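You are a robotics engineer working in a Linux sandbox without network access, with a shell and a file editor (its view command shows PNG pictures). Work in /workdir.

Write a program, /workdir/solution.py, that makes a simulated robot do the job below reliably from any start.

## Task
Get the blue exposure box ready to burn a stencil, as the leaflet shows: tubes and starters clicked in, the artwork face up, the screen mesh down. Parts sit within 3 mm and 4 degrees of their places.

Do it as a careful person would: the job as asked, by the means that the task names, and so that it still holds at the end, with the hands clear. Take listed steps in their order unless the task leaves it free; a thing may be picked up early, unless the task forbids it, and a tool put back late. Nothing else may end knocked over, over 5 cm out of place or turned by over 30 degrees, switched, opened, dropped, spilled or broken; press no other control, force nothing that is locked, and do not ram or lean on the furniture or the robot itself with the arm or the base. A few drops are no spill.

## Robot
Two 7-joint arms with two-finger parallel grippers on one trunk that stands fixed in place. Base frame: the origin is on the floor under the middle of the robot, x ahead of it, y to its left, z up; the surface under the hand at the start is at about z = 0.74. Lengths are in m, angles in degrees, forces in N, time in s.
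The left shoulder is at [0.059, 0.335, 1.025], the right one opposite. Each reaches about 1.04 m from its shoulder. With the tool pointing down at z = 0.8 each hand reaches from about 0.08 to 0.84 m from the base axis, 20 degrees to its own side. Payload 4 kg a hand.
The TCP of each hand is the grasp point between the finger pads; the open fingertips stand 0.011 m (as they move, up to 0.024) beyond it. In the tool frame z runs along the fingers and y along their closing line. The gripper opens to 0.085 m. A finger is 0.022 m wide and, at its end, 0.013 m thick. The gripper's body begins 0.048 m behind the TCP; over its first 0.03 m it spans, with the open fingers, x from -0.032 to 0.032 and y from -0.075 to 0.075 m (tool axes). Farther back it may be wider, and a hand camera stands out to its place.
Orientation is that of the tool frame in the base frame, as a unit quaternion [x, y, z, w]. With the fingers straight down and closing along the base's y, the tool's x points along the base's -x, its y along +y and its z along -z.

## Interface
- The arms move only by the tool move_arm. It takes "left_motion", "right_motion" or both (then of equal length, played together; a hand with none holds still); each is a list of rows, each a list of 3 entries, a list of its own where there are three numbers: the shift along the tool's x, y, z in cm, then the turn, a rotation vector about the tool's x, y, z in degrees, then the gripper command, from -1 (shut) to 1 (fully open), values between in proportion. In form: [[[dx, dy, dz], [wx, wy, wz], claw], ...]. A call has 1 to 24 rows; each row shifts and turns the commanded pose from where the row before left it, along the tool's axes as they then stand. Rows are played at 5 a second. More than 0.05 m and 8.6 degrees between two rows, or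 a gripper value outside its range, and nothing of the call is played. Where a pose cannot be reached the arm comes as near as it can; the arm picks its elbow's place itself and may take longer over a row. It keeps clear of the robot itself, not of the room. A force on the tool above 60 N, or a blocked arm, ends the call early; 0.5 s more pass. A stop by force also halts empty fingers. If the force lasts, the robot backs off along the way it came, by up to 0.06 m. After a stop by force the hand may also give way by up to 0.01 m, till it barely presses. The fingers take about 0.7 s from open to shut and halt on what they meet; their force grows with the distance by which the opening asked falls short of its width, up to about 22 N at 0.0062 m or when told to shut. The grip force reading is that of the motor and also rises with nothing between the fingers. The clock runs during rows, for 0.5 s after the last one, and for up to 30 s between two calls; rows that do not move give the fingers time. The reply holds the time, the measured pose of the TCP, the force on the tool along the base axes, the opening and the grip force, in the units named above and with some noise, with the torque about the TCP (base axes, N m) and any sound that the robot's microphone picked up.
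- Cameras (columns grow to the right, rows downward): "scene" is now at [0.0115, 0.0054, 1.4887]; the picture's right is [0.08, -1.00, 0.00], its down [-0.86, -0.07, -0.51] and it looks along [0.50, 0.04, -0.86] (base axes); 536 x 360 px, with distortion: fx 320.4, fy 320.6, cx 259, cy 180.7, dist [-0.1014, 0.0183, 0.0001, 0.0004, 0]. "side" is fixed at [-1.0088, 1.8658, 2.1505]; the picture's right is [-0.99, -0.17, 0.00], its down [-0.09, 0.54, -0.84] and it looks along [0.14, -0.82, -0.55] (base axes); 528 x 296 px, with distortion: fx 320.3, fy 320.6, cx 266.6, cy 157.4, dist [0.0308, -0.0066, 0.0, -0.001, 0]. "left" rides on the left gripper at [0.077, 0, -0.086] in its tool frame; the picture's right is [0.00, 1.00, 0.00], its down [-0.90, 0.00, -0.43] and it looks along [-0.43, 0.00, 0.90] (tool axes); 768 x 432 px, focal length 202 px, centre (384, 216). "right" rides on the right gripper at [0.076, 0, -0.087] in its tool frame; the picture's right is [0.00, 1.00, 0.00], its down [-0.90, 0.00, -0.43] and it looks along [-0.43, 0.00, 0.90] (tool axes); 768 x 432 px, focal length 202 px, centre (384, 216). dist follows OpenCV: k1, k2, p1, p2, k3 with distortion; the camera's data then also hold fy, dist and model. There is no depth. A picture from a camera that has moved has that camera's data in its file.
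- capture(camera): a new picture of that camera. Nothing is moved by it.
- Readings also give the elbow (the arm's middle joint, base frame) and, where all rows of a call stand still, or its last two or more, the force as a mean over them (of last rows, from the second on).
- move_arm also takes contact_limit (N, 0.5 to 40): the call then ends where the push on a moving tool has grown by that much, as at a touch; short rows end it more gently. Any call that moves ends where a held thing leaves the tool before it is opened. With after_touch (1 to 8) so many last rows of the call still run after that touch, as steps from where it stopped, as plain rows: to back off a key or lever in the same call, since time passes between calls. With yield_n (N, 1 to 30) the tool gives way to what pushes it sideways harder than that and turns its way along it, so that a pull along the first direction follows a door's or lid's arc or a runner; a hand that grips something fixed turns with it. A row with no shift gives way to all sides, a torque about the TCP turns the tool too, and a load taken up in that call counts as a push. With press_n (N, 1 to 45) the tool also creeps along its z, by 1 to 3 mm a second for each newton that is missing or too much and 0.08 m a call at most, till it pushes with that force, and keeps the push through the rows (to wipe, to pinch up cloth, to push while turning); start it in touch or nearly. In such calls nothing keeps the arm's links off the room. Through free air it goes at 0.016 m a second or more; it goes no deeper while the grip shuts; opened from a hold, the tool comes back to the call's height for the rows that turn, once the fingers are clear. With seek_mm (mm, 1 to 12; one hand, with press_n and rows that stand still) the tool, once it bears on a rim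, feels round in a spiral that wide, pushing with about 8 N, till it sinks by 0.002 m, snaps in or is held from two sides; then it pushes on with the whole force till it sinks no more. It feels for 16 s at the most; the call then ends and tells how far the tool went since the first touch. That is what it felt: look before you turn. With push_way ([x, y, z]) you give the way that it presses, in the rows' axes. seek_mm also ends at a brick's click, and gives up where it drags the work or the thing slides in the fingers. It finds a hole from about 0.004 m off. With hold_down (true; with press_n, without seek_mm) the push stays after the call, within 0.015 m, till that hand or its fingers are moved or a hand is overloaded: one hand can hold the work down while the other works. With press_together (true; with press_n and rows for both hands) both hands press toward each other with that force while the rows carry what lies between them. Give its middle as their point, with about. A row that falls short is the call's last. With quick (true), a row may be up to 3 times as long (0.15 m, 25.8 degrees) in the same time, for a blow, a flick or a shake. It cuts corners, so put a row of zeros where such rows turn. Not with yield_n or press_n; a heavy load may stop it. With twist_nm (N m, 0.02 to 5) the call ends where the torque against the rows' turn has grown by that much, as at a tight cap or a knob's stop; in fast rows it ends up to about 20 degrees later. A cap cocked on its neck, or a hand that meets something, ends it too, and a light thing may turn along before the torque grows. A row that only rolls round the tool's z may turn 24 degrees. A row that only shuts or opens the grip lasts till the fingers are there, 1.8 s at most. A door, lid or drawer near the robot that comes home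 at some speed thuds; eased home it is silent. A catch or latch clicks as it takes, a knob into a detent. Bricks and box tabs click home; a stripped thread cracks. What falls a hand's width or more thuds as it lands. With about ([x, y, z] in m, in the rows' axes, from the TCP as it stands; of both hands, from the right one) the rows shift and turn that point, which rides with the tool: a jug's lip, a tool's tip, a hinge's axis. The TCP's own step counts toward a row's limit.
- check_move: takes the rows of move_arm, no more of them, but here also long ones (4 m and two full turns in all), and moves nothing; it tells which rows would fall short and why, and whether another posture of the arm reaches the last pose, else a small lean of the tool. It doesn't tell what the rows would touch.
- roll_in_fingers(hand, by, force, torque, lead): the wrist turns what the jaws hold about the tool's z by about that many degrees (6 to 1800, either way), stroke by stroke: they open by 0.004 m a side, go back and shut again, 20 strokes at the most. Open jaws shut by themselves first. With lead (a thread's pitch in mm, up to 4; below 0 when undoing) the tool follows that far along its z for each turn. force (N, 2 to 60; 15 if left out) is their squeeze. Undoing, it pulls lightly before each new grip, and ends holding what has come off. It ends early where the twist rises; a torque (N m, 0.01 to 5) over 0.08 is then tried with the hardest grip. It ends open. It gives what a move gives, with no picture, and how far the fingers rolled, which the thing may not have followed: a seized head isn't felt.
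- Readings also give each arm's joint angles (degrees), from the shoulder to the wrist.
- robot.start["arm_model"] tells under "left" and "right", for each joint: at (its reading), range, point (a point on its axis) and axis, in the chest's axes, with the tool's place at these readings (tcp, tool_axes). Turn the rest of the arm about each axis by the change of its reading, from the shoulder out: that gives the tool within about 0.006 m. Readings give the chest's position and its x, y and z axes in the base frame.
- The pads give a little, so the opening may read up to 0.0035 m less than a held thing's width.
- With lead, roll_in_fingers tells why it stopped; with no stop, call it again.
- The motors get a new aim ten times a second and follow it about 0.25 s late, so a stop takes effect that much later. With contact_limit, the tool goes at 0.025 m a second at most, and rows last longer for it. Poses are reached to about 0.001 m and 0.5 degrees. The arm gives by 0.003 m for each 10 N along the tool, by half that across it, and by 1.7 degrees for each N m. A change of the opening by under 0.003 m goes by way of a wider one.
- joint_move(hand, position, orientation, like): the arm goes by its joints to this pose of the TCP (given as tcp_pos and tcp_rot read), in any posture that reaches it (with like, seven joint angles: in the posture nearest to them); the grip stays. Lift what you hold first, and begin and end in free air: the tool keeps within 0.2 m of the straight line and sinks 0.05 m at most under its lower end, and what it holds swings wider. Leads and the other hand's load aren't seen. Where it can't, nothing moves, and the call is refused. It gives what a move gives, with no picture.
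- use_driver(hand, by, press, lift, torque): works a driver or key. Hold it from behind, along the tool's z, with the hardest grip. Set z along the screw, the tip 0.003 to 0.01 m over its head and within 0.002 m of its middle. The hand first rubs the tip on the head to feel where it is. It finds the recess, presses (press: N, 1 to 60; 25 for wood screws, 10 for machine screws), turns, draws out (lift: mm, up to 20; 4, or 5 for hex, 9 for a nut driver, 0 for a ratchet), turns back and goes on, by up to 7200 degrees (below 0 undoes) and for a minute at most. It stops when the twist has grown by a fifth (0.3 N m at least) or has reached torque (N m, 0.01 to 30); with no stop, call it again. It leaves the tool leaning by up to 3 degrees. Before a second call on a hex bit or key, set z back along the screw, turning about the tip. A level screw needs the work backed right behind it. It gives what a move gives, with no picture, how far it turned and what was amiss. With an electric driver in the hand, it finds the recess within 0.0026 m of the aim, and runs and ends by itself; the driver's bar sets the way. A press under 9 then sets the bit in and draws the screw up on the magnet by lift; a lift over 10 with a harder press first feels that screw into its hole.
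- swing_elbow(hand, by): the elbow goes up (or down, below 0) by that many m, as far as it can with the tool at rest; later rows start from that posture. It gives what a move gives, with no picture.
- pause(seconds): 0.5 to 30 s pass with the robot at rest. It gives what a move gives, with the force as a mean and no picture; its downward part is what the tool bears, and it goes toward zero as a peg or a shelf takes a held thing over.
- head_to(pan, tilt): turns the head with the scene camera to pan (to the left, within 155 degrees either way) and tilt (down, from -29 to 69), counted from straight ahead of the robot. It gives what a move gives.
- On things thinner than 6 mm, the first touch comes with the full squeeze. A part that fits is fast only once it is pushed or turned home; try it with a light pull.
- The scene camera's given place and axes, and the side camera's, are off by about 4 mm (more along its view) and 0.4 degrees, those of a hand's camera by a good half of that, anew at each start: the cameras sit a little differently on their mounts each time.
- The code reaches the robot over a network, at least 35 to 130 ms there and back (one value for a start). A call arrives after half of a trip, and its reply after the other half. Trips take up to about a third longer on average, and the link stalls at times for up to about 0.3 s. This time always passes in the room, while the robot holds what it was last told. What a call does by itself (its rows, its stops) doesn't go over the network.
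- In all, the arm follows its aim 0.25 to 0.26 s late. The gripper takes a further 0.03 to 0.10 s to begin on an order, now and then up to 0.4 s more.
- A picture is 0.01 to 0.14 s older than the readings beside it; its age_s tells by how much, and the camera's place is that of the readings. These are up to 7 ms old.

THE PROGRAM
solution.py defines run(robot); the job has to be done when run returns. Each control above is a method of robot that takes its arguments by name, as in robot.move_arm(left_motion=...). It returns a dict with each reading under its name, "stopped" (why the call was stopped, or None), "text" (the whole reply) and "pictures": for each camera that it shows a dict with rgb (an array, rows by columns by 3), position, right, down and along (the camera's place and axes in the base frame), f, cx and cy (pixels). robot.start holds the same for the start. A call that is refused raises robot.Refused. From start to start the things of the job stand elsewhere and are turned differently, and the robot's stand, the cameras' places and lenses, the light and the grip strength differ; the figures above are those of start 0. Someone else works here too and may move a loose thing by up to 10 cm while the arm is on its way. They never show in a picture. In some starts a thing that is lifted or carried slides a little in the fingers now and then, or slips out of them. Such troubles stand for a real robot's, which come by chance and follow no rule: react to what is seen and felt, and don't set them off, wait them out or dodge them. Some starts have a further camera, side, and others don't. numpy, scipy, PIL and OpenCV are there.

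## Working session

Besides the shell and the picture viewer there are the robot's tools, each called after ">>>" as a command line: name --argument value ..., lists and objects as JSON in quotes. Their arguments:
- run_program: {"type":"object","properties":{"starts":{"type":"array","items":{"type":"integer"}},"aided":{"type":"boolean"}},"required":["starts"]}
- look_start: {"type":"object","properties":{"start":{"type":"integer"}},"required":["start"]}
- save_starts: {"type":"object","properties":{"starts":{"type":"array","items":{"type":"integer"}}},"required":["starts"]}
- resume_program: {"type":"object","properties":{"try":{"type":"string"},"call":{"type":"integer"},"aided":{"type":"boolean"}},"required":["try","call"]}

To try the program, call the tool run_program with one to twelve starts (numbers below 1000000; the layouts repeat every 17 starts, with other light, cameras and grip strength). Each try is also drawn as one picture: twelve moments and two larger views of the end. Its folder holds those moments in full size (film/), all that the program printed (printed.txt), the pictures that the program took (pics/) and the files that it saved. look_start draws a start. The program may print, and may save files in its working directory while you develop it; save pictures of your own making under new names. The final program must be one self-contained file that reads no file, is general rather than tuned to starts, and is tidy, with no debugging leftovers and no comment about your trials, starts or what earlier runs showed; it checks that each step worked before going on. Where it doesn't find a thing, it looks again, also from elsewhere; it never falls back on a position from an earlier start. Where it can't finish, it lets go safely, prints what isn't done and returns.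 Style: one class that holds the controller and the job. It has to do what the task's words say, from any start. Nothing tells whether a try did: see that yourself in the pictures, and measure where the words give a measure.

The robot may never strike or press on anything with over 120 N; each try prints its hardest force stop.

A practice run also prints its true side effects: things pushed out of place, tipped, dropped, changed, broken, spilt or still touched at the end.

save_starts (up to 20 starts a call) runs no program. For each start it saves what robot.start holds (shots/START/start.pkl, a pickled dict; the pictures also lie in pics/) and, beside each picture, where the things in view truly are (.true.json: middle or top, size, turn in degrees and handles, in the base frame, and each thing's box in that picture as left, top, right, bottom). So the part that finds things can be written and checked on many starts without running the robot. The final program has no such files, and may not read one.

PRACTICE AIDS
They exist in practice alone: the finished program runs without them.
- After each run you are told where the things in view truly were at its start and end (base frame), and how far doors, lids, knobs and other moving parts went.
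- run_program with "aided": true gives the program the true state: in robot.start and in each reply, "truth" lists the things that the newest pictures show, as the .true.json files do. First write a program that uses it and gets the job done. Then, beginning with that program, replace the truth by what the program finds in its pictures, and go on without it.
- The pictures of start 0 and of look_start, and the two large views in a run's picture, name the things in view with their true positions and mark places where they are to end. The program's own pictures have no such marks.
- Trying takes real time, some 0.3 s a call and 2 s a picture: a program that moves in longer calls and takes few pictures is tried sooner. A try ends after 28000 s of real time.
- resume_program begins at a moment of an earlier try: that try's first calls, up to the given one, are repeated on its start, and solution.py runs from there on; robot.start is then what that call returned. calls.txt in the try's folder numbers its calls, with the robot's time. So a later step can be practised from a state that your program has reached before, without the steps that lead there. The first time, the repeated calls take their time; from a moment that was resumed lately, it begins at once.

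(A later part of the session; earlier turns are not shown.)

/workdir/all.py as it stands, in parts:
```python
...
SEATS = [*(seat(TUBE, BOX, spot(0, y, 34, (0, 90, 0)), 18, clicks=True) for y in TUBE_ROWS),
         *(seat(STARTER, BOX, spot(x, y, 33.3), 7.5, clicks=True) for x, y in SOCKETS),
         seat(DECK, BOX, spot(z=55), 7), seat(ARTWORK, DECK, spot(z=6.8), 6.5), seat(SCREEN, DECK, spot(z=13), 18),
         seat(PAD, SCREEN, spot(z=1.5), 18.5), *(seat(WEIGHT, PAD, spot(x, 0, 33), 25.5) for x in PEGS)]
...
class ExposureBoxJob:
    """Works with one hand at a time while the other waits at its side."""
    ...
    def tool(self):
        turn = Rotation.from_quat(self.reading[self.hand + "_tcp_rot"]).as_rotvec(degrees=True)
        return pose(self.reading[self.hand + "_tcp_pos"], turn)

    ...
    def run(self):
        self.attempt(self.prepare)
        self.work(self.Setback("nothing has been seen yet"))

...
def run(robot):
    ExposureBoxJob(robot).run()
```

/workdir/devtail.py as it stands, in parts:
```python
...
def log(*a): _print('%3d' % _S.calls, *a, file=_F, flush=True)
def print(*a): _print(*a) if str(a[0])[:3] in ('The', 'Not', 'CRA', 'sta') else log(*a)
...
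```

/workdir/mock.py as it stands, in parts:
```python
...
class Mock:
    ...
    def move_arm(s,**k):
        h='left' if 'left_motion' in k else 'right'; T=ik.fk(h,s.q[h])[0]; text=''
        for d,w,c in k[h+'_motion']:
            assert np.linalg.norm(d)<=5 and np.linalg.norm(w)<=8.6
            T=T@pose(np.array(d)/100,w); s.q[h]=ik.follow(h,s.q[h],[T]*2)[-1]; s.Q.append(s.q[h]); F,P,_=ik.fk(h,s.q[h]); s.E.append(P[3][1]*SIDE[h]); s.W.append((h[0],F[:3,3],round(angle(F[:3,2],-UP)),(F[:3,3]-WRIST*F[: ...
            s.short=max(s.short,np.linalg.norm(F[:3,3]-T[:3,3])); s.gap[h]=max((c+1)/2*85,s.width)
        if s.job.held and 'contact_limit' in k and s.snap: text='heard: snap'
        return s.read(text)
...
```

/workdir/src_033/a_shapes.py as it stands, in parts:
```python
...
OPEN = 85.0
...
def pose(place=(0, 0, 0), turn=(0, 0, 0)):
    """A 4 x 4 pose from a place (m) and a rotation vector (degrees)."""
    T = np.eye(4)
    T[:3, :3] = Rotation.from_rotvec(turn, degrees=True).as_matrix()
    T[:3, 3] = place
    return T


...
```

```bash
cd /workdir && cat src/c_hand.py; cat drop.py drop2.py build.py devtail.py
```

```text
# ---------------------------------------------------------------- the hand and the arm

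def tip(gap):
    """How far (mm) the fingertips stand beyond the grasp point at an opening (mm)."""
    return 10.8 + 57.5 * (np.sqrt(1 - ((gap / 2 - 5.7) / 57.5) ** 2) - 0.768)


def hand_bodies(gap):
    """Convex bodies (corner points, tool frame) of the fingers, their links and the palm."""
    g, t = gap / 2, tip(gap)
    sides = [(11, [(g, t), (g + 8, t), (g + 13, t - 12), (g + 21, t - 38), (g, t - 38)]),
             (14, [(g + 2, t - 38), (g + 14, t - 20), (g + 26, t - 30), (g + 32, t - 46), (g + 32, t - 58),
                   (g + 2, t - 52)]),
             (19.5, [(g + 1, t - 44), (g + 8, t - 37), (g + 15, t - 44), (21, -80), (6, -80)]),
             (14, [(56, -44), (66, -34), (75, -42), (69, -95), (54, -95)])]
    bodies = [[(x, s * y, z) for y, z in profile for x in (-half, half)] for half, profile in sides for s in (1, -1)]
    bodies.append([(s * x, y, z) for x, z in ((18, -60), (32, -72), (38, -95)) for y in (-38, 38) for s in (1, -1)])
    return [np.array(body) * MM for body in bodies]


def skin(corners, step):
    """Points on the edges and across the faces of a convex body."""
    pairs = {pair for face in ConvexHull(corners).simplices for pair in combinations(sorted(face), 2)}
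    return np.vstack([np.linspace(a, b, int(np.linalg.norm(b - a) / step) + 2) for a, b in corners[sorted(pairs), :]])


CAMERA = np.array(list(product((30, 100), (-24, 24), (-125, -64)))) * MM
BULK = np.vstack([CAMERA, *hand_bodies(OPEN)[6:]])


@lru_cache
def hand_points(gap):
    """Points on the whole hand, with its camera and wrist (tool frame)."""
    neck = np.array([point for z in (-95, -170, -260) for point in ring(48, z, 8)]) * MM
    points = np.vstack([skin(body, 7 * MM) for body in hand_bodies(gap)] + [skin(CAMERA, 20 * MM), neck])
    return points[np.unique(np.round(points / (4 * MM)), axis=0, return_index=True)[1]]


def swept(T, gap):
    """Points on the hand at a pose and on its way there."""
    return carry(np.array([T, T @ spot(z=-15), T @ spot(z=-35)]), hand_points(gap)).reshape(-1, 3)


def upright(place, yaw, lean=(0, 0)):
    """The tool pointing down at a place, turned about the vertical and then leant."""
    return pose(place, yaw * UP) @ pose(turn=(*lean, 0)) @ DOWN


def yaw_and_lean(T):
    quaternion = Rotation.from_matrix((T @ DOWN)[:3, :3]).as_quat()
    yaw = np.degrees(2 * np.arctan2(quaternion[2], quaternion[3]))
    return yaw, np.degrees(step_between(spin(yaw), T @ DOWN)[:2])


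def shoulder(hand):
    return np.array([0.059, 0.335 * SIDE[hand], 1.025])


def easy_yaw(hand, place):
    """The tool's yaw at a place with the last joint in the middle of its range."""
    return heading(place - shoulder(hand)) + 180


def roll(hand, T):
    return wrap(yaw_and_lean(T)[0] - easy_yaw(hand, T[:3, 3]))


def wrist(T):
    return T[:3, 3] - WRIST * T[:3, 2]


def stretch(hand, T):
    """The distance from the shoulder to the wrist."""
    return np.linalg.norm(wrist(T) - shoulder(hand))


def bend(hand, T):
    """By how many degrees the hand is bent down from the forearm while the elbow is up."""
    way, length = wrist(T) - shoulder(hand), stretch(hand, T)
    inner = np.arccos(np.clip((FOREARM ** 2 + length ** 2 - UPPER_ARM ** 2) / (2 * FOREARM * length), -1, 1))
    return angle(way, -UP) - np.degrees(inner + np.arctan2(T[:2, 2] @ unit(way[:2]), -T[2, 2]))


def across(hand, T):
    """How far the hand or its wrist is on the other arm's side."""
    return max(-SIDE[hand] * y for y in (T[1, 3], wrist(T)[1]))


def slack(hand, T):
    """How far, in about degrees, the arm is from being folded up or from having a straight wrist."""
    return min(bend(hand, T), (stretch(hand, T) - SHORTEST) / (2 * MM))


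def within_reach(hand, T, least_slack=-np.inf):
    """T leant about the grasp point as far as the arm needs to get there."""
    axis = unit(np.cross(T[:3, 3] - shoulder(hand), UP)) * (-1 if slack(hand, T) < least_slack else 1)
    for degrees in range(45):
        leant = pose(T[:3, 3], axis * degrees) @ pose(-T[:3, 3]) @ T
        if stretch(hand, leant) < LONGEST - 5 * MM and bend(hand, leant) < 108 and slack(hand, leant) >= least_slack:
            break
    return leant


def eased(T):
    """T with a steep lean taken back."""
    yaw, lean = yaw_and_lean(T)
    return upright(T[:3, 3], yaw, 25 * unit(lean)) if np.linalg.norm(lean) > STEEP else T


def strain(hand, T):
    """The cost of a tool pose for the arm; infinite where it can't be taken."""
    far, near = stretch(hand, raised(T, 0.03)), stretch(hand, T)
    turn, tilt, bent = abs(roll(hand, T)), angle(T[:3, 2], -UP), bend(hand, T)
    if (far > LONGEST or slack(hand, T) < 1.5 * max(0.0, tilt - STEEP) or turn > 160 or tilt > STEEPEST
            or bent > 108 or across(hand, T) > 0.22 or carry(T, BULK)[:, 2].min() < TABLE + BOARD + 0.01):
        return np.inf
    excess = np.array([(far - LONGEST + 0.035) / 0.02, (SHORTEST + 0.06 - near) / 0.03,
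                       (turn - 100) / 30, tilt / 20, (22 - bent) / 8, across(hand, T) / 0.1])
    return (np.maximum(excess, 0) ** 2).sum()


def leg(start, goal, length=0.035, degrees=8.0):
    """Poses in small steps on the straight way from start to goal."""
    step = step_between(start, goal)
    count = int(max(np.linalg.norm(step[3:]) / length, np.degrees(np.linalg.norm(step[:3])) / degrees)) + 1
    return list(nudged(start, np.outer(np.arange(1, count + 1) / count, step)))


# ---------------------------------------------------------------- heights of what stands on the table

def cells(points):
    """Row and column of points in a height map."""
    index = ((points[..., :2] - MAP_CORNER) / MAP_CELL).astype(int)
    return tuple(np.moveaxis(np.clip(index, 0, np.array(MAP_SIZE) - 1), -1, 0))


def widened(heights, margin):
    size = 2 * round(margin / MAP_CELL) + 1
    return cv2.dilate(heights, cv2.getStructuringElement(cv2.MORPH_ELLIPSE, (size, size)))


def heights_of(things):
    """A height map in which each thing fills its outline up to its top."""
    heights = np.zeros(MAP_SIZE, np.float32)
    for points in sorted((carry(T, shape.points) for shape, T in things), key=lambda p: p[:, 2].max()):
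        cv2.fillConvexPoly(heights, cv2.convexHull(np.int32(cells(points)[::-1]).T), float(points[:, 2].max()))
    return heights


def clutter(cloud, things):
    """A height map of what a cloud of points shows besides the known things; beside the table all counts as wall."""
    cloud = cloud[(cloud[:, 0] > 0.24) & (cloud[:, 2] < TABLE + 0.27)]
    _, which, counts = np.unique(np.round(cloud / 0.01), axis=0, return_inverse=True, return_counts=True)
    cloud = cloud[counts[which.ravel()] >= 8]
    heights = np.zeros(MAP_SIZE, np.float32)
    np.maximum.at(heights, cells(cloud), cloud[:, 2])
    on_known, near_known = (widened(heights_of(things), margin) > 0 for margin in (0.01, 0.03))
    heights[on_known | (heights < TABLE + np.where(near_known, 0.05, 0.028))] = 0
    labels = cv2.connectedComponents(np.uint8(widened(heights, MAP_CELL) > 0))[1]
    heights[np.bincount(labels.ravel(), heights.ravel() > 0)[labels] < 40] = 0
    right, left = np.percentile(cells(cloud[np.abs(cloud[:, 2] - TABLE) < 0.01])[1], (0.05, 99.95)).astype(int)
    heights[:, :right] = heights[:, left + 1:] = CEILING + 0.3
    return heights


# ---------------------------------------------------------------- grips and seats (mm)

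def grips(width, opening, release, spots, pitches, yaws=(0, 180), frame=np.eye(4)):
    """Ways to hold a part, each with the tool's pose in the part's frame, the fingers' gaps and a cost.

    spots: (x, y, z, how far the fingertips reach below that point, cost).
    """
    ways, tips = [], np.vstack(hand_bodies(width)[:2] + hand_bodies(opening)[:2])
    for (x, y, z, low, cost), yaw, pitch in product(spots, yaws, pitches):
        bite = (low - 11 * abs(np.sin(np.radians(pitch)))) / np.cos(np.radians(pitch))
        T = frame @ spot(x, y, z, yaw * UP) @ DOWN @ spot(turn=(0, pitch, 0)) @ spot(z=bite - tip(width))
        ways.append(SimpleNamespace(T=T, width=width, opening=opening, release=release, tips=tips,
                                    cost=cost + (pitch / 20) ** 2))
    return ways


def strokes(shape, T):
    """Ways to roll a lying round part under the shut fingertips: the level way, the tool's first pose, how far."""
    radius, _, end = shape.points.max(0) / MM
    for side, along, lean, yaw, back in product((90, -90), (0, -0.37, 0.37), (0, 12, 24), range(0, 360, 90),
                                                (8, 5, 0, -4)):
        frame = pose((T @ spot(z=along * end))[:3, 3], (heading(T[:3, 2]) + side) * UP)
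        half = 8 if yaw % 180 else 11
        if back < half - 2:
            start = frame @ spot(turn=(0, lean, 0)) @ spot(-back, 0, radius + tip(0), yaw * UP) @ DOWN
            yield SimpleNamespace(way=frame[:3, 0], T=start, length=(back + half - 2) * MM)


def seat(shape, base, T, entry, clicks=False):
    """A part's place on its base; entry is the height over it at which the part meets its guides."""
    return SimpleNamespace(shape=shape, base=base, T=T, entry=entry * MM, clicks=clicks)


PITCHES = (0, -12, 12, -24, 24)
STEEP_PITCHES = (0, -15, 15, -30, 30)
SLANTS = (-45, 45)
LYING, UPENDED = pose(turn=(0, -90, 0)), pose(turn=(180, 0, 0))
GRIPS = {
    "tube": grips(15.5, 28, 26, [(x, 0, 0, 6, (x / 18) ** 2) for x in (0, -12, 12, -24, 24, -34, 34)],
                  PITCHES, [0], LYING),
    "starter": grips(21, 42, 31, [(0, 0, 4, 8, 0), (0, 0, 10, 7, 1)], STEEP_PITCHES, [0]),
    "deck": grips(39, 58, 50, [(0, y, 9.5, 7.5, 0) for y in (-65.5, 65.5)], PITCHES),
    "artwork": (grips(56, 74, 63, [(0, 0, 3, 9, 0), (0, 0, 3, 2.3, 8)], (0, -10, 10, -20, 20))
                + grips(56, 74, 63, [(0, 0, 3, 9, 15)], (-30, 30))),
    "screen": grips(22, 42, 32, [(x, y, 10, 6, (x / 15) ** 2) for x, y in product((0, -15, 15), (-54, 54))], PITCHES),
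    "pad": grips(17.2, 40, 30, [(0, 0, 40, 10, 0)], PITCHES, range(0, 360, 20)),
    "weight": grips(42, 62, 52, [(0, 0, 0, 7, 0), (0, 0, 4, 6, 2)], STEEP_PITCHES, [0]),
}
# further grips, good only for laying a part somewhere else; those at -30 degrees can give it a quarter turn
ODD_GRIPS = {
    "tube": grips(15.5, 24, 24, [(x, 0, 0, 5, 3) for x in (-46, 46, -58, 58)], PITCHES, [0], LYING),
    "starter": (grips(21, 36, 36, [(4, 0, 0, 8, 0)], [-30], [180], LYING)
                + grips(21, 42, 36, [(0, 0, 7, 8, 0)], [-30], [0], UPENDED)
                + grips(21, 31, 31, [(x, 0, 0, low, 15 - low + (x / 8) ** 2)
                                     for x, low in product((0, -7, 7, -14, 14), (5, 2))], PITCHES, [0], LYING)
                + grips(36, 48, 48, [(0, y, 0, 3, 10 + (y / 4) ** 2) for y in (0, -6, 6)], [0], [90], LYING)),
    "weight": (grips(42, 62, 56, [(0, 0, 0, 7, 0)], [-30], [0], LYING)
               + grips(20, 34, 34, [(0, 0, 12, 8, 10)], [0], [90], LYING)),
    "deck": (grips(12.5, 32, 32, [(98.2, 0, 22, 7, 5)], STEEP_PITCHES + SLANTS, (90, 270))
             + grips(39, 58, 50, [(0, 65.5, 9.5, 9, 5)], SLANTS)),
    "artwork": grips(56, 74, 63, [(0, 0, 3, 9, 10)], SLANTS),
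    "screen": (grips(22, 42, 34, [(79, 0, 10, 6, 5)], STEEP_PITCHES + SLANTS, (90, 270))
               + grips(22, 42, 34, [(0, 54, 10, 8, 5)], SLANTS)),
    "pad": grips(17.2, 40, 30, [(0, 0, 40, 14, 5)], SLANTS, range(0, 180, 20)),
}
SEATS = [*(seat(TUBE, BOX, spot(0, y, 34, (0, 90, 0)), 18, clicks=True) for y in TUBE_ROWS),
         *(seat(STARTER, BOX, spot(x, y, 33.3), 7.5, clicks=True) for x, y in SOCKETS),
         seat(DECK, BOX, spot(z=55), 7), seat(ARTWORK, DECK, spot(z=6.8), 6.5), seat(SCREEN, DECK, spot(z=13), 18),
         seat(PAD, SCREEN, spot(z=1.5), 18.5), *(seat(WEIGHT, PAD, spot(x, 0, 33), 25.5) for x in PEGS)]

# practice only: let each part go once on its way, to exercise the recovery
DROP = dict(tube=0.6, starter=0.6, deck=0.5, artwork=0.5, screen=0.5, pad=0.5, weight=0.6)
_D = SimpleNamespace(at=-1, left=None, rng=None)
def HOOK(robot, name, k):
    job = _S.job
    if _D.rng is None: _D.rng = np.random.default_rng(int(abs(robot.start['left_tcp_pos'][2] * 1e4) + np.sum(robot.start['left_joint angles']) * 10) % 100000)
    if name != 'move_arm' or not job.held or len(k) > 1: return
    key, rows = next(iter(k.items()))
    if _D.at != len(job.stack):
        _D.at = len(job.stack); _D.left = int(_D.rng.integers(8, 30)) if _D.rng.random() < DROP[job.held.part.shape.name] else None
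    if _D.left is None: return
    if _D.left >= len(rows) - 1:
        _D.left = max(0, _D.left - len(rows)); return
    n, _D.left = _D.left, None
    wide = min(1.0, 2 * (job.held.grip.width + 14) / OPEN - 1)
    robot.move_arm(**{key: rows[:n] + [[a, b, wide] for a, b, c in rows[n:n + 3]]})
    log('DROPPED', job.held.part.shape.name)
    robot.pause(seconds=0.5)
    _S.calls += 2
    return robot.move_arm(**{key: [[[0, 0, 0], [0, 0, 0], -1]] * 5})

DROP.update(tube=0.0, starter=1.0)
TRIES = 7
SEATS[:4] = SEATS[2:4] + SEATS[:2]
_install = ExposureBoxJob.advance
class Enough(Exception): pass
def _advance(self, setback):
    if len(self.stack) > 2 or _S.calls > 640: raise Enough()
    _install(self, setback)
ExposureBoxJob.advance = _advance
def DEVMAIN(job):
    try: job.run()
    except Enough: print('starters', len(job.stack) - 1)
import glob,sys
S=''.join(open(f).read() for f in sorted(glob.glob('/workdir/src/*.py')))
if sys.argv[1]=='final': S=''.join(l for l in S.splitlines(True) if '#DEV' not in l)
else: S+=open('/workdir/devtail.py').read()+''.join(open(f).read() for f in sys.argv[2:])
open('/workdir/solution.py','w').write(S); compile(S,'solution.py','exec'); print(len(S.splitlines()),'lines')


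# ---- DEV
import pickle, time, traceback
np.set_printoptions(precision=2, suppress=True, linewidth=200)
_F = open('log.txt', 'w'); _T0 = time.time(); _S = SimpleNamespace(n=0, calls=0, truth={}, pic=None, clock=0, elbow=(0, 0), lelbow=(0, 0))
_print = print
def log(*a): _print('%3d' % _S.calls, *a, file=_F, flush=True)
def print(*a): _print(*a) if str(a[0])[:3] in ('The', 'Not', 'CRA', 'sta') else log(*a)
def S6(s): return '[%.1f %.1f %.1f|%.1f %.1f %.1f]' % (*np.degrees(s[:3]), *(s[3:] * 1000))
NAMES = {'box': 'exposure box', 'deck': 'window deck', 'artwork': 'artwork plate', 'screen': 'coated screen', 'pad': 'pressure pad', 'tube': 'lamp tube', 'starter': 'lamp starter', 'weight': 'ring weight'}
MID = {'box': 31, 'deck': 15.5, 'artwork': 3, 'screen': 10, 'pad': 27.5, 'tube': 0, 'starter': 0, 'weight': 0}
def ERR(shape, T, tool=None):
    ts = _S.truth.get(NAMES[shape.name])
    if not ts: return ''
    c = carry(T, [[0, 0, MID[shape.name] * MM]])[0]
    t = min(ts, key=lambda t: np.linalg.norm(c - t['centre']))
    if tool is not None: return 'true-prior(%.1f %.1f %.1f) tilt %s' % (*(tool[:3, :3].T @ (t['centre'] - c) * 1000), t.get('tilt'))
    return 'e(%.1f %.1f %.1f)' % tuple((c - t['centre']) * 1000)
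def keep(job, view):
    ok, png = cv2.imencode('.png', _S.pic['rgb'])
    pickle.dump(dict(pic={**_S.pic, 'rgb': png}, hand=job.hand, read={k: v for k, v in job.reading.items() if k not in ('pictures', 'truth')}, truth=_S.last_truth,
                     mount=job.mounts.get(job.hand), parts=[(p.shape.name, p.T) for p in job.stack + job.loose], nstack=len(job.stack),
                     held=job.held and (job.held.part.shape.name, job.held.T, job.held.prior)), open('v%03d.pk' % _S.calls, 'wb'))
def dump(job):
    pickle.dump(dict(hand=job.hand, mounts=job.mounts, stack=[(p.shape.name, p.T) for p in job.stack], loose=[(p.shape.name, p.T) for p in job.loose], clutter=job.clutter, rough=job.rough, finds=job.finds, clock=_S.clock), open('s%03d.pk' % _S.calls, 'wb'))
class Proxy:
    def __init__(s, r): s.r = r; s.start = r.start; s.Refused = r.Refused
    def __getattr__(s, name):
        def call(**k):
            _S.calls += 1
            r = HOOK(s.r, name, k) or getattr(s.r, name)(**k)
            if name == 'capture':
                _S.pic = r['pictures'][k['camera']]; _S.last_truth = r.get('truth')
                for t in r.get('truth') or []:
                    if 'size' in t:
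                        old = [o for o in _S.truth.get(t['name'], []) if np.linalg.norm(np.subtract(o['centre'], t['centre'])) > 0.015]
                        _S.truth[t['name']] = (old + [t])[-8:]
            else:
                _S.clock = r.get('clock'); _S.elbow = max(_S.elbow, (-r['right_elbow'][1], _S.calls)); _S.lelbow = max(_S.lelbow, (r['left_elbow'][1], _S.calls))
                notes = [l[:110] for l in r['text'].split('\n') if any(w in l for w in ('heard', 'reach', 'leant', 'stopped', 'went'))]
                if notes and name != 'swing_elbow':
                    h = 'left' if 'left_motion' in k else 'right'
                    log('    >', {a: b for a, b in k.items() if 'motion' not in a and a != 'push_way'}, ' / '.join(notes), 'F', r[h + '_contact_force'], *(['J', np.round(r[h + '_joint angles']).astype(int)] if 'reach' in r['text'] or 'leant' in r['text'] else []))
            return r
        return call
def run(robot):
    job = _S.job = ExposureBoxJob(Proxy(robot))
    try: DEVMAIN(job)
    except Exception: log(traceback.format_exc()); print('CRASH')
    log('END real %.0f s, sim %s' % (time.time() - _T0, _S.clock), 'elbows', _S.elbow, _S.lelbow)
def DEVMAIN(job): job.run()
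def HOOK(robot, name, k): pass
```

```bash
cd /workdir && cat > drop3.py <<'EOF'

# practice only: let flat parts go beside the box
DROP = dict(deck=1.0, artwork=0.0, screen=0.7, pad=0.5, weight=0.0, tube=0, starter=0)
TRIES = 6
SEATS[:] = SEATS[4:] + SEATS[:4]
_D = SimpleNamespace(at=-1, armed=False, rng=None)
def HOOK(robot, name, k):
    job = _S.job
    if _D.rng is None: _D.rng = np.random.default_rng(int(abs(robot.start['left_tcp_pos'][2] * 1e4) + np.sum(robot.start['left_joint angles']) * 10) % 100000)
    if name != 'move_arm' or not job.held or len(k) > 1: return
    key, rows = next(iter(k.items()))
    if _D.at != len(job.stack):
        _D.at = len(job.stack); _D.armed = _D.rng.random() < DROP[job.held.part.shape.name]; _D.far = _D.rng.uniform(0.07, 0.17)
    if not _D.armed: return
    T, n = job.tool(), None
    for i, (a, b, c) in enumerate(rows):
        T = T @ pose(np.array(a) / 100, b)
        if np.linalg.norm(((T @ job.held.T) - job.stack[0].T)[:2, 3]) < _D.far:
            n = i + 1; break
    if n is None: return
    _D.armed = False
    wide = min(1.0, 2 * (job.held.grip.width + 14) / OPEN - 1)
    robot.move_arm(**{key: rows[:n] + [[[0, 0, 0], [0, 0, 0], -1]] * 2 + [[[0, 0, 0], [0, 0, 0], wide]] * 3})
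    log('DROPPED', job.held.part.shape.name, '%.3f' % _D.far)
    robot.pause(seconds=0.5)
    _S.calls += 3
    robot.move_arm(**{key: [[[0, 0, -2], [0, 0, 0], wide]] * 2})
    return robot.move_arm(**{key: [[[0, 0, 0], [0, 0, 0], -1]] * 5})
_install = ExposureBoxJob.advance
class Enough(Exception): pass
def _advance(self, setback):
    if len(self.stack) > 4 or _S.calls > 700: raise Enough()
    _install(self, setback)
ExposureBoxJob.advance = _advance
def DEVMAIN(job):
    try: job.run()
    except Enough: print('starters skipped; layers', len(job.stack) - 1)
EOF
python build.py dev drop3.py && cat mock.py | head -120; cat src/b_vision.py | sed -n 1,20p; grep -n "def pose" -A8 src/a_shapes.py
```

```text
1832 lines
# offline arm: runs install() with min-norm IK and no pictures; usage: mock.py MODE SEEDS...
from dev import *
import dev,ik
dev.in_fingers=lambda shape,T,view,others:(T,False)
class Refused(Exception): pass
dev.print=lambda *a,**k:None
class Mock:
    Refused=Refused
    def __init__(s):
        s.q={h:np.array([-17,14,0,90,0,76,70.]) for h in SIDE}; s.gap={h:85. for h in SIDE}; s.Q=[]; s.E=[]; s.W=[]; s.calls=0; s.short=0; s.job=None; s.snap=True
        for h in SIDE:
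            p=np.array([0.46,0.04+0.46*SIDE[h],CEILING]); s.q[h]=ik.follow(h,s.q[h],[upright(p,easy_yaw(h,p)-70*SIDE[h])]*20)[-1]
        s.start=s.read()
    def read(s,text=''):
        r=dict(text=text,stopped=None); s.calls+=1
        for h in SIDE:
            T=ik.fk(h,s.q[h])[0]; r[h+'_tcp_pos']=T[:3,3]; r[h+'_tcp_rot']=Rotation.from_matrix(T[:3,:3]).as_quat(); r[h+'_joint angles']=s.q[h]; r[h+'_finger_gap']=s.gap[h]*MM
        return r
    def move_arm(s,**k):
        h='left' if 'left_motion' in k else 'right'; T=ik.fk(h,s.q[h])[0]; text=''
        for d,w,c in k[h+'_motion']:
            assert np.linalg.norm(d)<=5 and np.linalg.norm(w)<=8.6
            T=T@pose(np.array(d)/100,w); s.q[h]=ik.follow(h,s.q[h],[T]*2)[-1]; s.Q.append(s.q[h]); F,P,_=ik.fk(h,s.q[h]); s.E.append(P[3][1]*SIDE[h]); s.W.append((h[0],F[:3,3],round(angle(F[:3,2],-UP)),(F[:3,3]-WRIST*F[:3,2])[1].round(2),s.q[h].round(),len(s.job.notes)))
            s.short=max(s.short,np.linalg.norm(F[:3,3]-T[:3,3])); s.gap[h]=max((c+1)/2*85,s.width)
        if s.job.held and 'contact_limit' in k and s.snap: text='heard: snap'
        return s.read(text)
    def swing_elbow(s,hand,by):
        q=s.q[hand]; T,P,A=ik.fk(hand,q); z0=P[3][2]
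        for _ in range(60):
            _,P,A=ik.fk(hand,q); J=np.vstack([A.T,np.cross(A,T[:3,3]-P).T]); n=np.linalg.svd(J)[2][-1]*2
            c=[ik.follow(hand,q+d,[T])[-1] for d in (n,-n)]; z=[ik.fk(hand,x)[1][3][2] for x in c]; i=int(np.argmax(z))
            if z[i]<P[3][2]+0.0003 or z[i]>z0+by: break
            q=c[i]
        s.q[hand]=q; return s.read()
    def joint_move(s,hand,position,orientation,like):
        s.q[hand]=ik.follow(hand,like,[ik.fk(hand,s.q[hand])[0]]*20)[-1]; s.jm=1; return s.read()
    def capture(s,camera):
        T=ik.fk(camera,s.q[camera])[0]; R=T[:3,:3]
        return dict(pictures={camera:dict(rgb=np.zeros((432,768,3),np.uint8),position=carry(T,[[0.077,0,-0.086]])[0],right=R@[0,1,0],down=R@[-0.902,0,-0.431],along=R@[-0.431,0,0.902],f=202,cx=384,cy=216)})
class Job(ExposureBoxJob):
    def measured(s,part,*a,**k): return part.T
    def locate_stack(s,*a): pass
    def check(s,part,seat): super().check(part,seat); return True
    def take(s,plan,views): s.robot.width=plan.grip.width-1; s.notes.append('%s%s%.0f/t%.0f'%('' if plan.seat else '^',plan.hand[0],plan.cost,angle(plan.T[:3,2],-UP))); return super().take(plan,views)
    def roll_away(s,*a): s.notes.append('ROLL'); return False
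    def centre(s,p): pass
    def clear_hand(s):
        if s.held: T=s.held.origin; s.notes.append('@%s u%.0f t%.0f r%.2f'%(T[:2,3],T[2,2],angle((T@inv(s.held.T))[:3,2],-UP),widened(s.rough,0.005)[cells(carry(T,s.held.part.shape.points))].max()))
        super().clear_hand()
    def find_again(s,p): s.robot.snap=True; return True
    def survey(s): pass
    def release(s):
        s.held.part.T=raised(s.held.part.T,0.003 if over_box(s.held.part.T,s.stack[0].T) else 0.003); super().release()
mode=sys.argv[1]
for a in map(int,sys.argv[2:]):
    g=np.random.default_rng(a); s=17+a%17; t0=time.time()
    K=[SimpleNamespace(shape=SH[n],T=T) for n,T in pickle.load(open(rundir(s)+'/known.pk','rb'))]
    R=Mock(); R.width=0; j=R.job=Job(R); j.notes=[]; j.hand='left'; j.stack=K[:1]; j.loose=K[1:]; j.finds=[k.T[:2,3] for k in K[1:]]; j.clutter=np.load(rundir(s)+'/clutter.npy')
    n=10
    if mode!='normal':
        tb=plan_views([v for v in allv(s) if 'survey' in v.name][::2],*WORK_AREA); j.rough[cells(tb.plane)]=cv2.blur(np.hypot(*tb(2)),(3,3))
    if mode=='lying':
        k=2+a%2; n=k+1
        for st in SEATS[:k]:
            p=[q for q in j.loose if q.shape is st.shape][0]; j.forget(p); p.T=j.place(st); j.stack.append(p)
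        ps=[q for q in j.loose if q.shape is STARTER]; p=ps[0]
        for q in ps[1:]: j.forget(q)
        o=p.T[:2,3].copy()
        while True:
            xy=o+(K[0].T[:2,3]-o)*g.uniform(0,1)+g.normal(0,0.04,2)
            T=pose([*xy,TABLE+0.0104],g.uniform(0,360)*UP)@pose(turn=(0,90,0))
            if over_box(T,K[0].T): T=raised(T,0.015)
            if xy[0]>0.26 and all(distance(sh,carry(inv(X),carry(T,STARTER.points))).min()>-0.0005 for sh,X in j.others(p)): break
        p.T=T; j.notes.append('%s%s'%(xy,'BOX'*int(over_box(T,K[0].T)))); R.snap=bool(a//2%2)
    if mode=='propped':
        k=(4,6,5,7,4,6)[a%6]; n=k+1
        for st in SEATS[:k]:
            p=[q for q in j.loose if q.shape is st.shape][0]; j.forget(p); p.T=j.place(st); j.stack.append(p)
        p=[q for q in j.loose if q.shape is SEATS[k].shape][0]; sh=p.shape; top=0.062 if k==4 else 0.068; foot={4:0.006}.get(k,0)
        for _ in range(3000):
            side=g.integers(4) if a<100 else int(np.argmax([(K[0].T@spin(90*i))[0,0] for i in range(4)])); half=(0.11,0.085)[side%2]; F=K[0].T@spin(90*side)@pose([half,g.uniform(-0.05,0.05),top])
            L=pose([g.uniform(0.005,0.06),0,-foot],[0,0,90*g.integers(2)+g.normal(0,12)])
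            for t in range(0,75):
                T=F@pose(turn=(0,t,0))@L
                if carry(T,sh.points)[:,2].min()<TABLE+0.004: break
            if t<62 and carry(L,sh.points)[:,0].min()<-0.003 and T[0,3]>0.25 and not collides(sh,T,j.others(p)): break
        else: print(a,'none'); continue
        p.T=T; j.notes.append('%s %s t%d dir%.0f ax%.0f'%(sh.name,T[:2,3],t,heading(T[:3,2]),angle(T[:3,0],UP)-90))
    sb=None
    for _ in range(n+3-len(j.stack)):
        if len(j.stack)>n: break
        sb=j.attempt(j.advance,sb)
        if sb: j.notes.append('<'+str(sb)[4:24]+'>')
    Q=np.array(R.Q or [np.zeros(7)])
    print(a,'OK' if len(j.stack)>n else 'FAIL','%.0fs %dc'%(time.time()-t0,R.calls),*(j.notes if mode!='normal' else [x for x in j.notes if x[0] in '<R^']),'| elb %.2f J6min %d J4max %d |J5| %d |J3| %d short %.0f'%(max(R.E or [0]),Q[:,5].min(),Q[:,3].max(),abs(Q[:,4]).max(),abs(Q[:,2]).max(),R.short*1000),'JM'*hasattr(R,'jm'),R.W[int(np.argmax(R.E))] if max(R.E or [0])>0.5 else '',flush=True)

# ---------------------------------------------------------------- pictures

# colour: log of red over green, log of blue over green, width, least brightness
COLOURS = {"blue": (-0.22, 0.3, 0.2, 10), "wood": (0.18, -0.32, 0.13, 40), "white": (0.01, -0.01, 0.09, 135),
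           "teal": (-0.66, 0.17, 0.25, 25), "red": (0.9, -0.1, 0.35, 30), "green": (-0.55, -0.38, 0.22, 15),
           "grey": (0.03, -0.02, 0.1, 20)}


def make_view(picture, tool, mount, covered):
    """A hand camera's picture with its slopes; covered holds convex bodies that block the sight."""
    rgb = cv2.GaussianBlur(picture["rgb"].astype(np.float32), (0, 0), 0.6)
    given = pose(picture["position"])
    given[:3, :3] = Rotation.from_matrix(np.c_[picture["right"], picture["down"], picture["along"]]).as_matrix()
    view = SimpleNamespace(
        tool=tool, given=given, T=nudged(given, mount), f=picture["f"], rgb=rgb, maps={}, load=[],
        centre=np.array([picture["cx"], picture["cy"]]), free=np.zeros(rgb.shape[:2], np.float32),
        dx=cv2.Scharr(rgb, cv2.CV_32F, 1, 0) / 32, dy=cv2.Scharr(rgb, cv2.CV_32F, 0, 1) / 32)
    view.free[3:-3, 3:-3] = 1
    for body in covered:
40:def pose(place=(0, 0, 0), turn=(0, 0, 0)):
41-    """A 4 x 4 pose from a place (m) and a rotation vector (degrees)."""
42-    T = np.eye(4)
43-    T[:3, :3] = Rotation.from_rotvec(turn, degrees=True).as_matrix()
44-    T[:3, 3] = place
45-    return T
46-
47-
48-def spot(x=0.0, y=0.0, z=0.0, turn=(0, 0, 0)):
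```

>>> run_program --starts '[111,122,123,124,125,126]' --aided true

```text
start 111: the program ran to its end; ended at 771 s after 400 calls; force stops 0; side effects: none; picture: runs/037_start111/film.png
truly, at the start (base frame, m): exposure box middle [0.506, 0.077, 0.771], turned 82.0 degrees; window deck middle [0.68, 0.44, 0.769], turned 3.0 degrees; artwork plate middle [0.462, 0.36, 0.761], turned -90.0 degrees; coated screen middle [0.708, -0.272, 0.768], turned -152.0 degrees; pressure pad middle [0.527, -0.22, 0.775], turned -90.0 degrees; ring weight middle [0.465, 0.542, 0.75], turned 148.0 degrees; ring weight middle [0.714, 0.155, 0.75], turned -14.0 degrees; lamp tube middle [0.524, -0.093, 0.748], turned -168.0 degrees; lamp tube middle [0.521, -0.426, 0.753], turned 99.0 degrees; lamp starter middle [0.447, -0.469, 0.758], turned -43.0 degrees; lamp starter middle [0.379, -0.12, 0.758], turned -98.0 degrees; lamp board middle [0.562, -0.26, 0.75], turned -90.0 degrees; deck board middle [0.562, 0.36, 0.749], turned -90.0 degrees
truly, at the end (base frame, m): exposure box middle [0.506, 0.077, 0.771], turned 82.0 degrees; window deck middle [0.506, 0.077, 0.81], turned -98.0 degrees; artwork plate middle [0.506, 0.077, 0.805], turned -98.0 degrees; coated screen middle [0.506, 0.076, 0.818], turned -98.0 degrees; pressure pad middle [0.505, 0.076, 0.837], turned -99.0 degrees; ring weight middle [0.465, 0.542, 0.75], turned 148.0 degrees; ring weight middle [0.714, 0.155, 0.75], turned -14.0 degrees; lamp tube middle [0.524, -0.093, 0.748], turned -168.0 degrees; lamp tube middle [0.521, -0.426, 0.753], turned 99.0 degrees; lamp starter middle [0.447, -0.469, 0.758], turned -43.0 degrees; lamp starter middle [0.379, -0.12, 0.758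], turned -98.0 degrees; deck board middle [0.562, 0.36, 0.749], turned -90.0 degrees; leaflet middle [0.871, 0.08, 0.873], turned -90.0 degrees; lamp board middle [0.562, -0.26, 0.75], turned -90.0 degrees
starters skipped; layers 4

start 122: the program ran to its end; ended at 637 s after 360 calls; force stops 0; side effects: none; picture: runs/037_start122/film.png
truly, at the start (base frame, m): exposure box middle [0.391, 0.131, 0.771], turned 105.0 degrees; window deck middle [0.571, 0.471, 0.773], turned 126.0 degrees; artwork plate middle [0.383, 0.406, 0.761], turned -89.0 degrees; coated screen middle [0.667, -0.227, 0.764], turned 179.0 degrees; pressure pad middle [0.446, -0.174, 0.775], turned -91.0 degrees; ring weight middle [0.376, 0.53, 0.758], turned -53.0 degrees; ring weight middle [0.621, 0.282, 0.758], turned -124.0 degrees; lamp tube middle [0.327, -0.171, 0.76], turned -91.0 degrees; lamp tube middle [0.413, -0.382, 0.748], turned -9.0 degrees; lamp starter middle [0.377, -0.056, 0.758], turned -139.0 degrees; lamp starter middle [0.532, 0.065, 0.758], turned 142.0 degrees; deck board middle [0.483, 0.407, 0.749], turned -89.0 degrees; lamp board middle [0.48, -0.215, 0.75], turned -91.0 degrees; leaflet middle [0.798, 0.099, 0.873], turned -96.0 degrees
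truly, at the end (base frame, m): exposure box middle [0.391, 0.131, 0.771], turned 105.0 degrees; window deck middle [0.39, 0.132, 0.81], turned 105.0 degrees; artwork plate middle [0.39, 0.131, 0.805], turned 105.0 degrees; coated screen middle [0.391, 0.133, 0.818], turned -75.0 degrees; pressure pad middle [0.39, 0.134, 0.837], turned -75.0 degrees; ring weight middle [0.376, 0.53, 0.758], turned -53.0 degrees; ring weight middle [0.621, 0.282, 0.758], turned -124.0 degrees; lamp tube middle [0.327, -0.171, 0.76], turned -91.0 degrees; lamp tube middle [0.413, -0.382, 0.748], turned -9.0 degrees; lamp starter middle [0.377, -0.056, 0.758], turned -139.0 degrees; lamp starter middle [0.532, 0.065, 0.758], turned 142.0 degrees; deck board middle [0.483, 0.407, 0.749], turned -89.0 degrees; green t-shirt middle [0.498, 0.737, 0.766]; lamp board middle [0.48, -0.215, 0.75], turned -91.0 degrees
starters skipped; layers 4

start 123: the program ran to its end; ended at 1433 s after 713 calls; force stops 0; side effects: none; picture: runs/037_start123/film.png
truly, at the start (base frame, m): exposure box middle [0.591, 0.051, 0.771], turned 58.0 degrees; window deck middle [0.631, 0.376, 0.773], turned -165.0 degrees; artwork plate middle [0.463, 0.352, 0.761], turned -89.0 degrees; coated screen middle [0.663, -0.28, 0.768], turned -90.0 degrees; pressure pad middle [0.531, -0.276, 0.775], turned 92.0 degrees; ring weight middle [0.386, 0.48, 0.756], turned 114.0 degrees; ring weight middle [0.614, 0.534, 0.75], turned -18.0 degrees; lamp tube middle [0.365, -0.145, 0.748], turned -87.0 degrees; lamp tube middle [0.547, -0.102, 0.748], turned 180.0 degrees; lamp starter middle [0.616, -0.409, 0.766], turned 54.0 degrees; lamp starter middle [0.398, -0.268, 0.766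], turned 161.0 degrees; lamp board middle [0.566, -0.28, 0.75], turned -90.0 degrees; deck board middle [0.563, 0.353, 0.749], turned -89.0 degrees
truly, at the end (base frame, m): exposure box middle [0.591, 0.051, 0.771], turned 58.0 degrees; window deck middle [0.591, 0.051, 0.81], turned -122.0 degrees; artwork plate middle [0.592, 0.051, 0.805], turned 58.0 degrees; coated screen middle [0.659, -0.05, 0.795], turned -122.0 degrees; pressure pad middle [0.531, -0.276, 0.775], turned 92.0 degrees; ring weight middle [0.386, 0.48, 0.756], turned 114.0 degrees; ring weight middle [0.614, 0.534, 0.75], turned -18.0 degrees; lamp tube middle [0.365, -0.145, 0.748], turned -87.0 degrees; lamp tube middle [0.547, -0.102, 0.748], turned 180.0 degrees; lamp starter middle [0.616, -0.409, 0.766], turned 54.0 degrees; lamp starter middle [0.398, -0.268, 0.766], turned 161.0 degrees; lamp board middle [0.566, -0.28, 0.75], turned -90.0 degrees; deck board middle [0.563, 0.353, 0.749], turned -89.0 degrees; green t-shirt middle [0.598, 0.688, 0.766]
Not done: screen, pad, weight, weight, tube, tube, starter, starter (no screen was found).

start 124: the program ran to its end; ended at 1448 s after 741 calls; force stops 0; side effects: none; picture: runs/037_start124/film.png
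truly, at the start (base frame, m): exposure box middle [0.46, 0.06, 0.771], turned -101.0 degrees; window deck middle [0.461, 0.357, 0.773], turned -89.0 degrees; artwork plate middle [0.333, 0.355, 0.761], turned -90.0 degrees; coated screen middle [0.474, -0.413, 0.76], turned -132.0 degrees; pressure pad middle [0.399, -0.219, 0.775], turned -87.0 degrees; ring weight middle [0.264, 0.381, 0.758], turned -17.0 degrees; ring weight middle [0.408, 0.518, 0.75], turned 139.0 degrees; lamp tube middle [0.303, -0.159, 0.758], turned 82.0 degrees; lamp tube middle [0.517, -0.091, 0.748], turned 172.0 degrees; lamp starter middle [0.296, -0.315, 0.766], turned 2.0 degrees; lamp starter middle [0.278, -0.442, 0.758], turned 173.0 degrees; deck board middle [0.433, 0.354, 0.749], turned -90.0 degrees; lamp board middle [0.436, -0.257, 0.75], turned -87.0 degrees; leaflet middle [0.77, 0.067, 0.873], turned -93.0 degrees
truly, at the end (base frame, m): exposure box middle [0.46, 0.06, 0.771], turned -101.0 degrees; window deck middle [0.459, 0.06, 0.81], turned 79.0 degrees; artwork plate middle [0.46, 0.061, 0.805], turned -101.0 degrees; coated screen middle [0.46, 0.06, 0.818], turned -101.0 degrees; pressure pad middle [0.46, -0.102, 0.817], turned -138.0 degrees; ring weight middle [0.264, 0.381, 0.758], turned -17.0 degrees; ring weight middle [0.408, 0.518, 0.75], turned 139.0 degrees; lamp tube middle [0.303, -0.159, 0.758], turned 82.0 degrees; lamp tube middle [0.517, -0.091, 0.748], turned 171.0 degrees; lamp starter middle [0.296, -0.315, 0.766], turned 2.0 degrees; lamp starter middle [0.278, -0.442, 0.758], turned 173.0 degrees; deck board middle [0.433, 0.354, 0.749], turned -90.0 degrees; green t-shirt middle [0.448, 0.687, 0.766]; leaflet middle [0.77, 0.067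, 0.873], turned -93.0 degrees; lamp board middle [0.436, -0.257, 0.75], turned -87.0 degrees
starters skipped; layers 3

start 125: the program ran to its end; ended at 1446 s after 760 calls; force stops 0; side effects: none; picture: runs/037_start125/film.png
truly, at the start (base frame, m): exposure box middle [0.534, 0.028, 0.771], turned 121.0 degrees; window deck middle [0.543, 0.409, 0.773], turned 70.0 degrees; artwork plate middle [0.369, 0.371, 0.761], turned -91.0 degrees; coated screen middle [0.583, -0.304, 0.767], turned 80.0 degrees; pressure pad middle [0.438, -0.219, 0.775], turned -89.0 degrees; ring weight middle [0.339, 0.108, 0.75], turned -82.0 degrees; ring weight middle [0.361, 0.179, 0.75], turned 72.0 degrees; lamp tube middle [0.336, -0.378, 0.756], turned -149.0 degrees; lamp tube middle [0.437, -0.377, 0.756], turned 99.0 degrees; lamp starter middle [0.578, -0.172, 0.766], turned 5.0 degrees; lamp starter middle [0.633, -0.174, 0.766], turned -19.0 degrees; lamp board middle [0.474, -0.258, 0.75], turned -89.0 degrees; deck board middle [0.469, 0.369, 0.749], turned -91.0 degrees; leaflet middle [0.786, 0.022, 0.873], turned -91.0 degrees
truly, at the end (base frame, m): exposure box middle [0.534, 0.028, 0.771], turned 121.0 degrees; window deck middle [0.534, 0.028, 0.81], turned -59.0 degrees; artwork plate middle [0.534, 0.028, 0.805], turned -59.0 degrees; coated screen middle [0.534, 0.029, 0.818], turned 121.0 degrees; pressure pad middle [0.426, -0.113, 0.788], turned -78.0 degrees; ring weight middle [0.339, 0.108, 0.75], turned -82.0 degrees; ring weight middle [0.361, 0.179, 0.75], turned 72.0 degrees; lamp tube middle [0.336, -0.378, 0.756], turned -149.0 degrees; lamp tube middle [0.437, -0.377, 0.756], turned 99.0 degrees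; lamp starter middle [0.578, -0.172, 0.766], turned 5.0 degrees; lamp starter middle [0.633, -0.174, 0.766], turned -19.0 degrees; deck board middle [0.469, 0.369, 0.749], turned -91.0 degrees; green t-shirt middle [0.498, 0.688, 0.766]; lamp board middle [0.474, -0.258, 0.75], turned -89.0 degrees
Not done: pad, weight, weight, tube, tube, starter, starter (no pad was found).

start 126: the program ran to its end; ended at 664 s after 334 calls; force stops 0; side effects: none; picture: runs/037_start126/film.png
truly, at the start (base frame, m): exposure box middle [0.622, 0.041, 0.771], turned -173.0 degrees; window deck middle [0.669, 0.487, 0.773], turned 80.0 degrees; artwork plate middle [0.476, 0.403, 0.761], turned -88.0 degrees; coated screen middle [0.659, -0.21, 0.768], turned -90.0 degrees; pressure pad middle [0.527, -0.17, 0.775], turned -90.0 degrees; ring weight middle [0.43, 0.508, 0.758], turned 38.0 degrees; ring weight middle [0.515, 0.186, 0.75], turned 6.0 degrees; lamp tube middle [0.431, -0.024, 0.752], turned -77.0 degrees; lamp tube middle [0.536, -0.342, 0.756], turned -71.0 degrees; lamp starter middle [0.451, -0.255, 0.766], turned 51.0 degrees; lamp starter middle [0.416, -0.38, 0.758], turned 129.0 degrees; lamp board middle [0.562, -0.21, 0.75], turned -90.0 degrees; deck board middle [0.576, 0.406, 0.749], turned -88.0 degrees; leaflet middle [0.906, 0.107, 0.873], turned -95.0 degrees
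truly, at the end (base frame, m): exposure box middle [0.622, 0.041, 0.771], turned -173.0 degrees; window deck middle [0.622, 0.041, 0.81], turned 7.0 degrees; artwork plate middle [0.622, 0.041, 0.805], turned -173.0 degrees; coated screen middle [0.622, 0.041, 0.818], turned -173.0 degrees; pressure pad middle [0.622, 0.041, 0.837], turned -173.0 degrees; ring weight middle [0.43, 0.508, 0.758], turned 38.0 degrees; ring weight middle [0.515, 0.186, 0.75], turned 6.0 degrees; lamp tube middle [0.431, -0.024, 0.752], turned -77.0 degrees; lamp tube middle [0.536, -0.342, 0.756], turned -71.0 degrees; lamp starter middle [0.451, -0.255, 0.766], turned 51.0 degrees; lamp starter middle [0.416, -0.38, 0.758], turned 129.0 degrees; lamp board middle [0.562, -0.21, 0.75], turned -90.0 degrees; deck board middle [0.576, 0.406, 0.749], turned -88.0 degrees; leaflet middle [0.906, 0.107, 0.873], turned -95.0 degrees; green t-shirt middle [0.598, 0.738, 0.766]
starters skipped; layers 4
```

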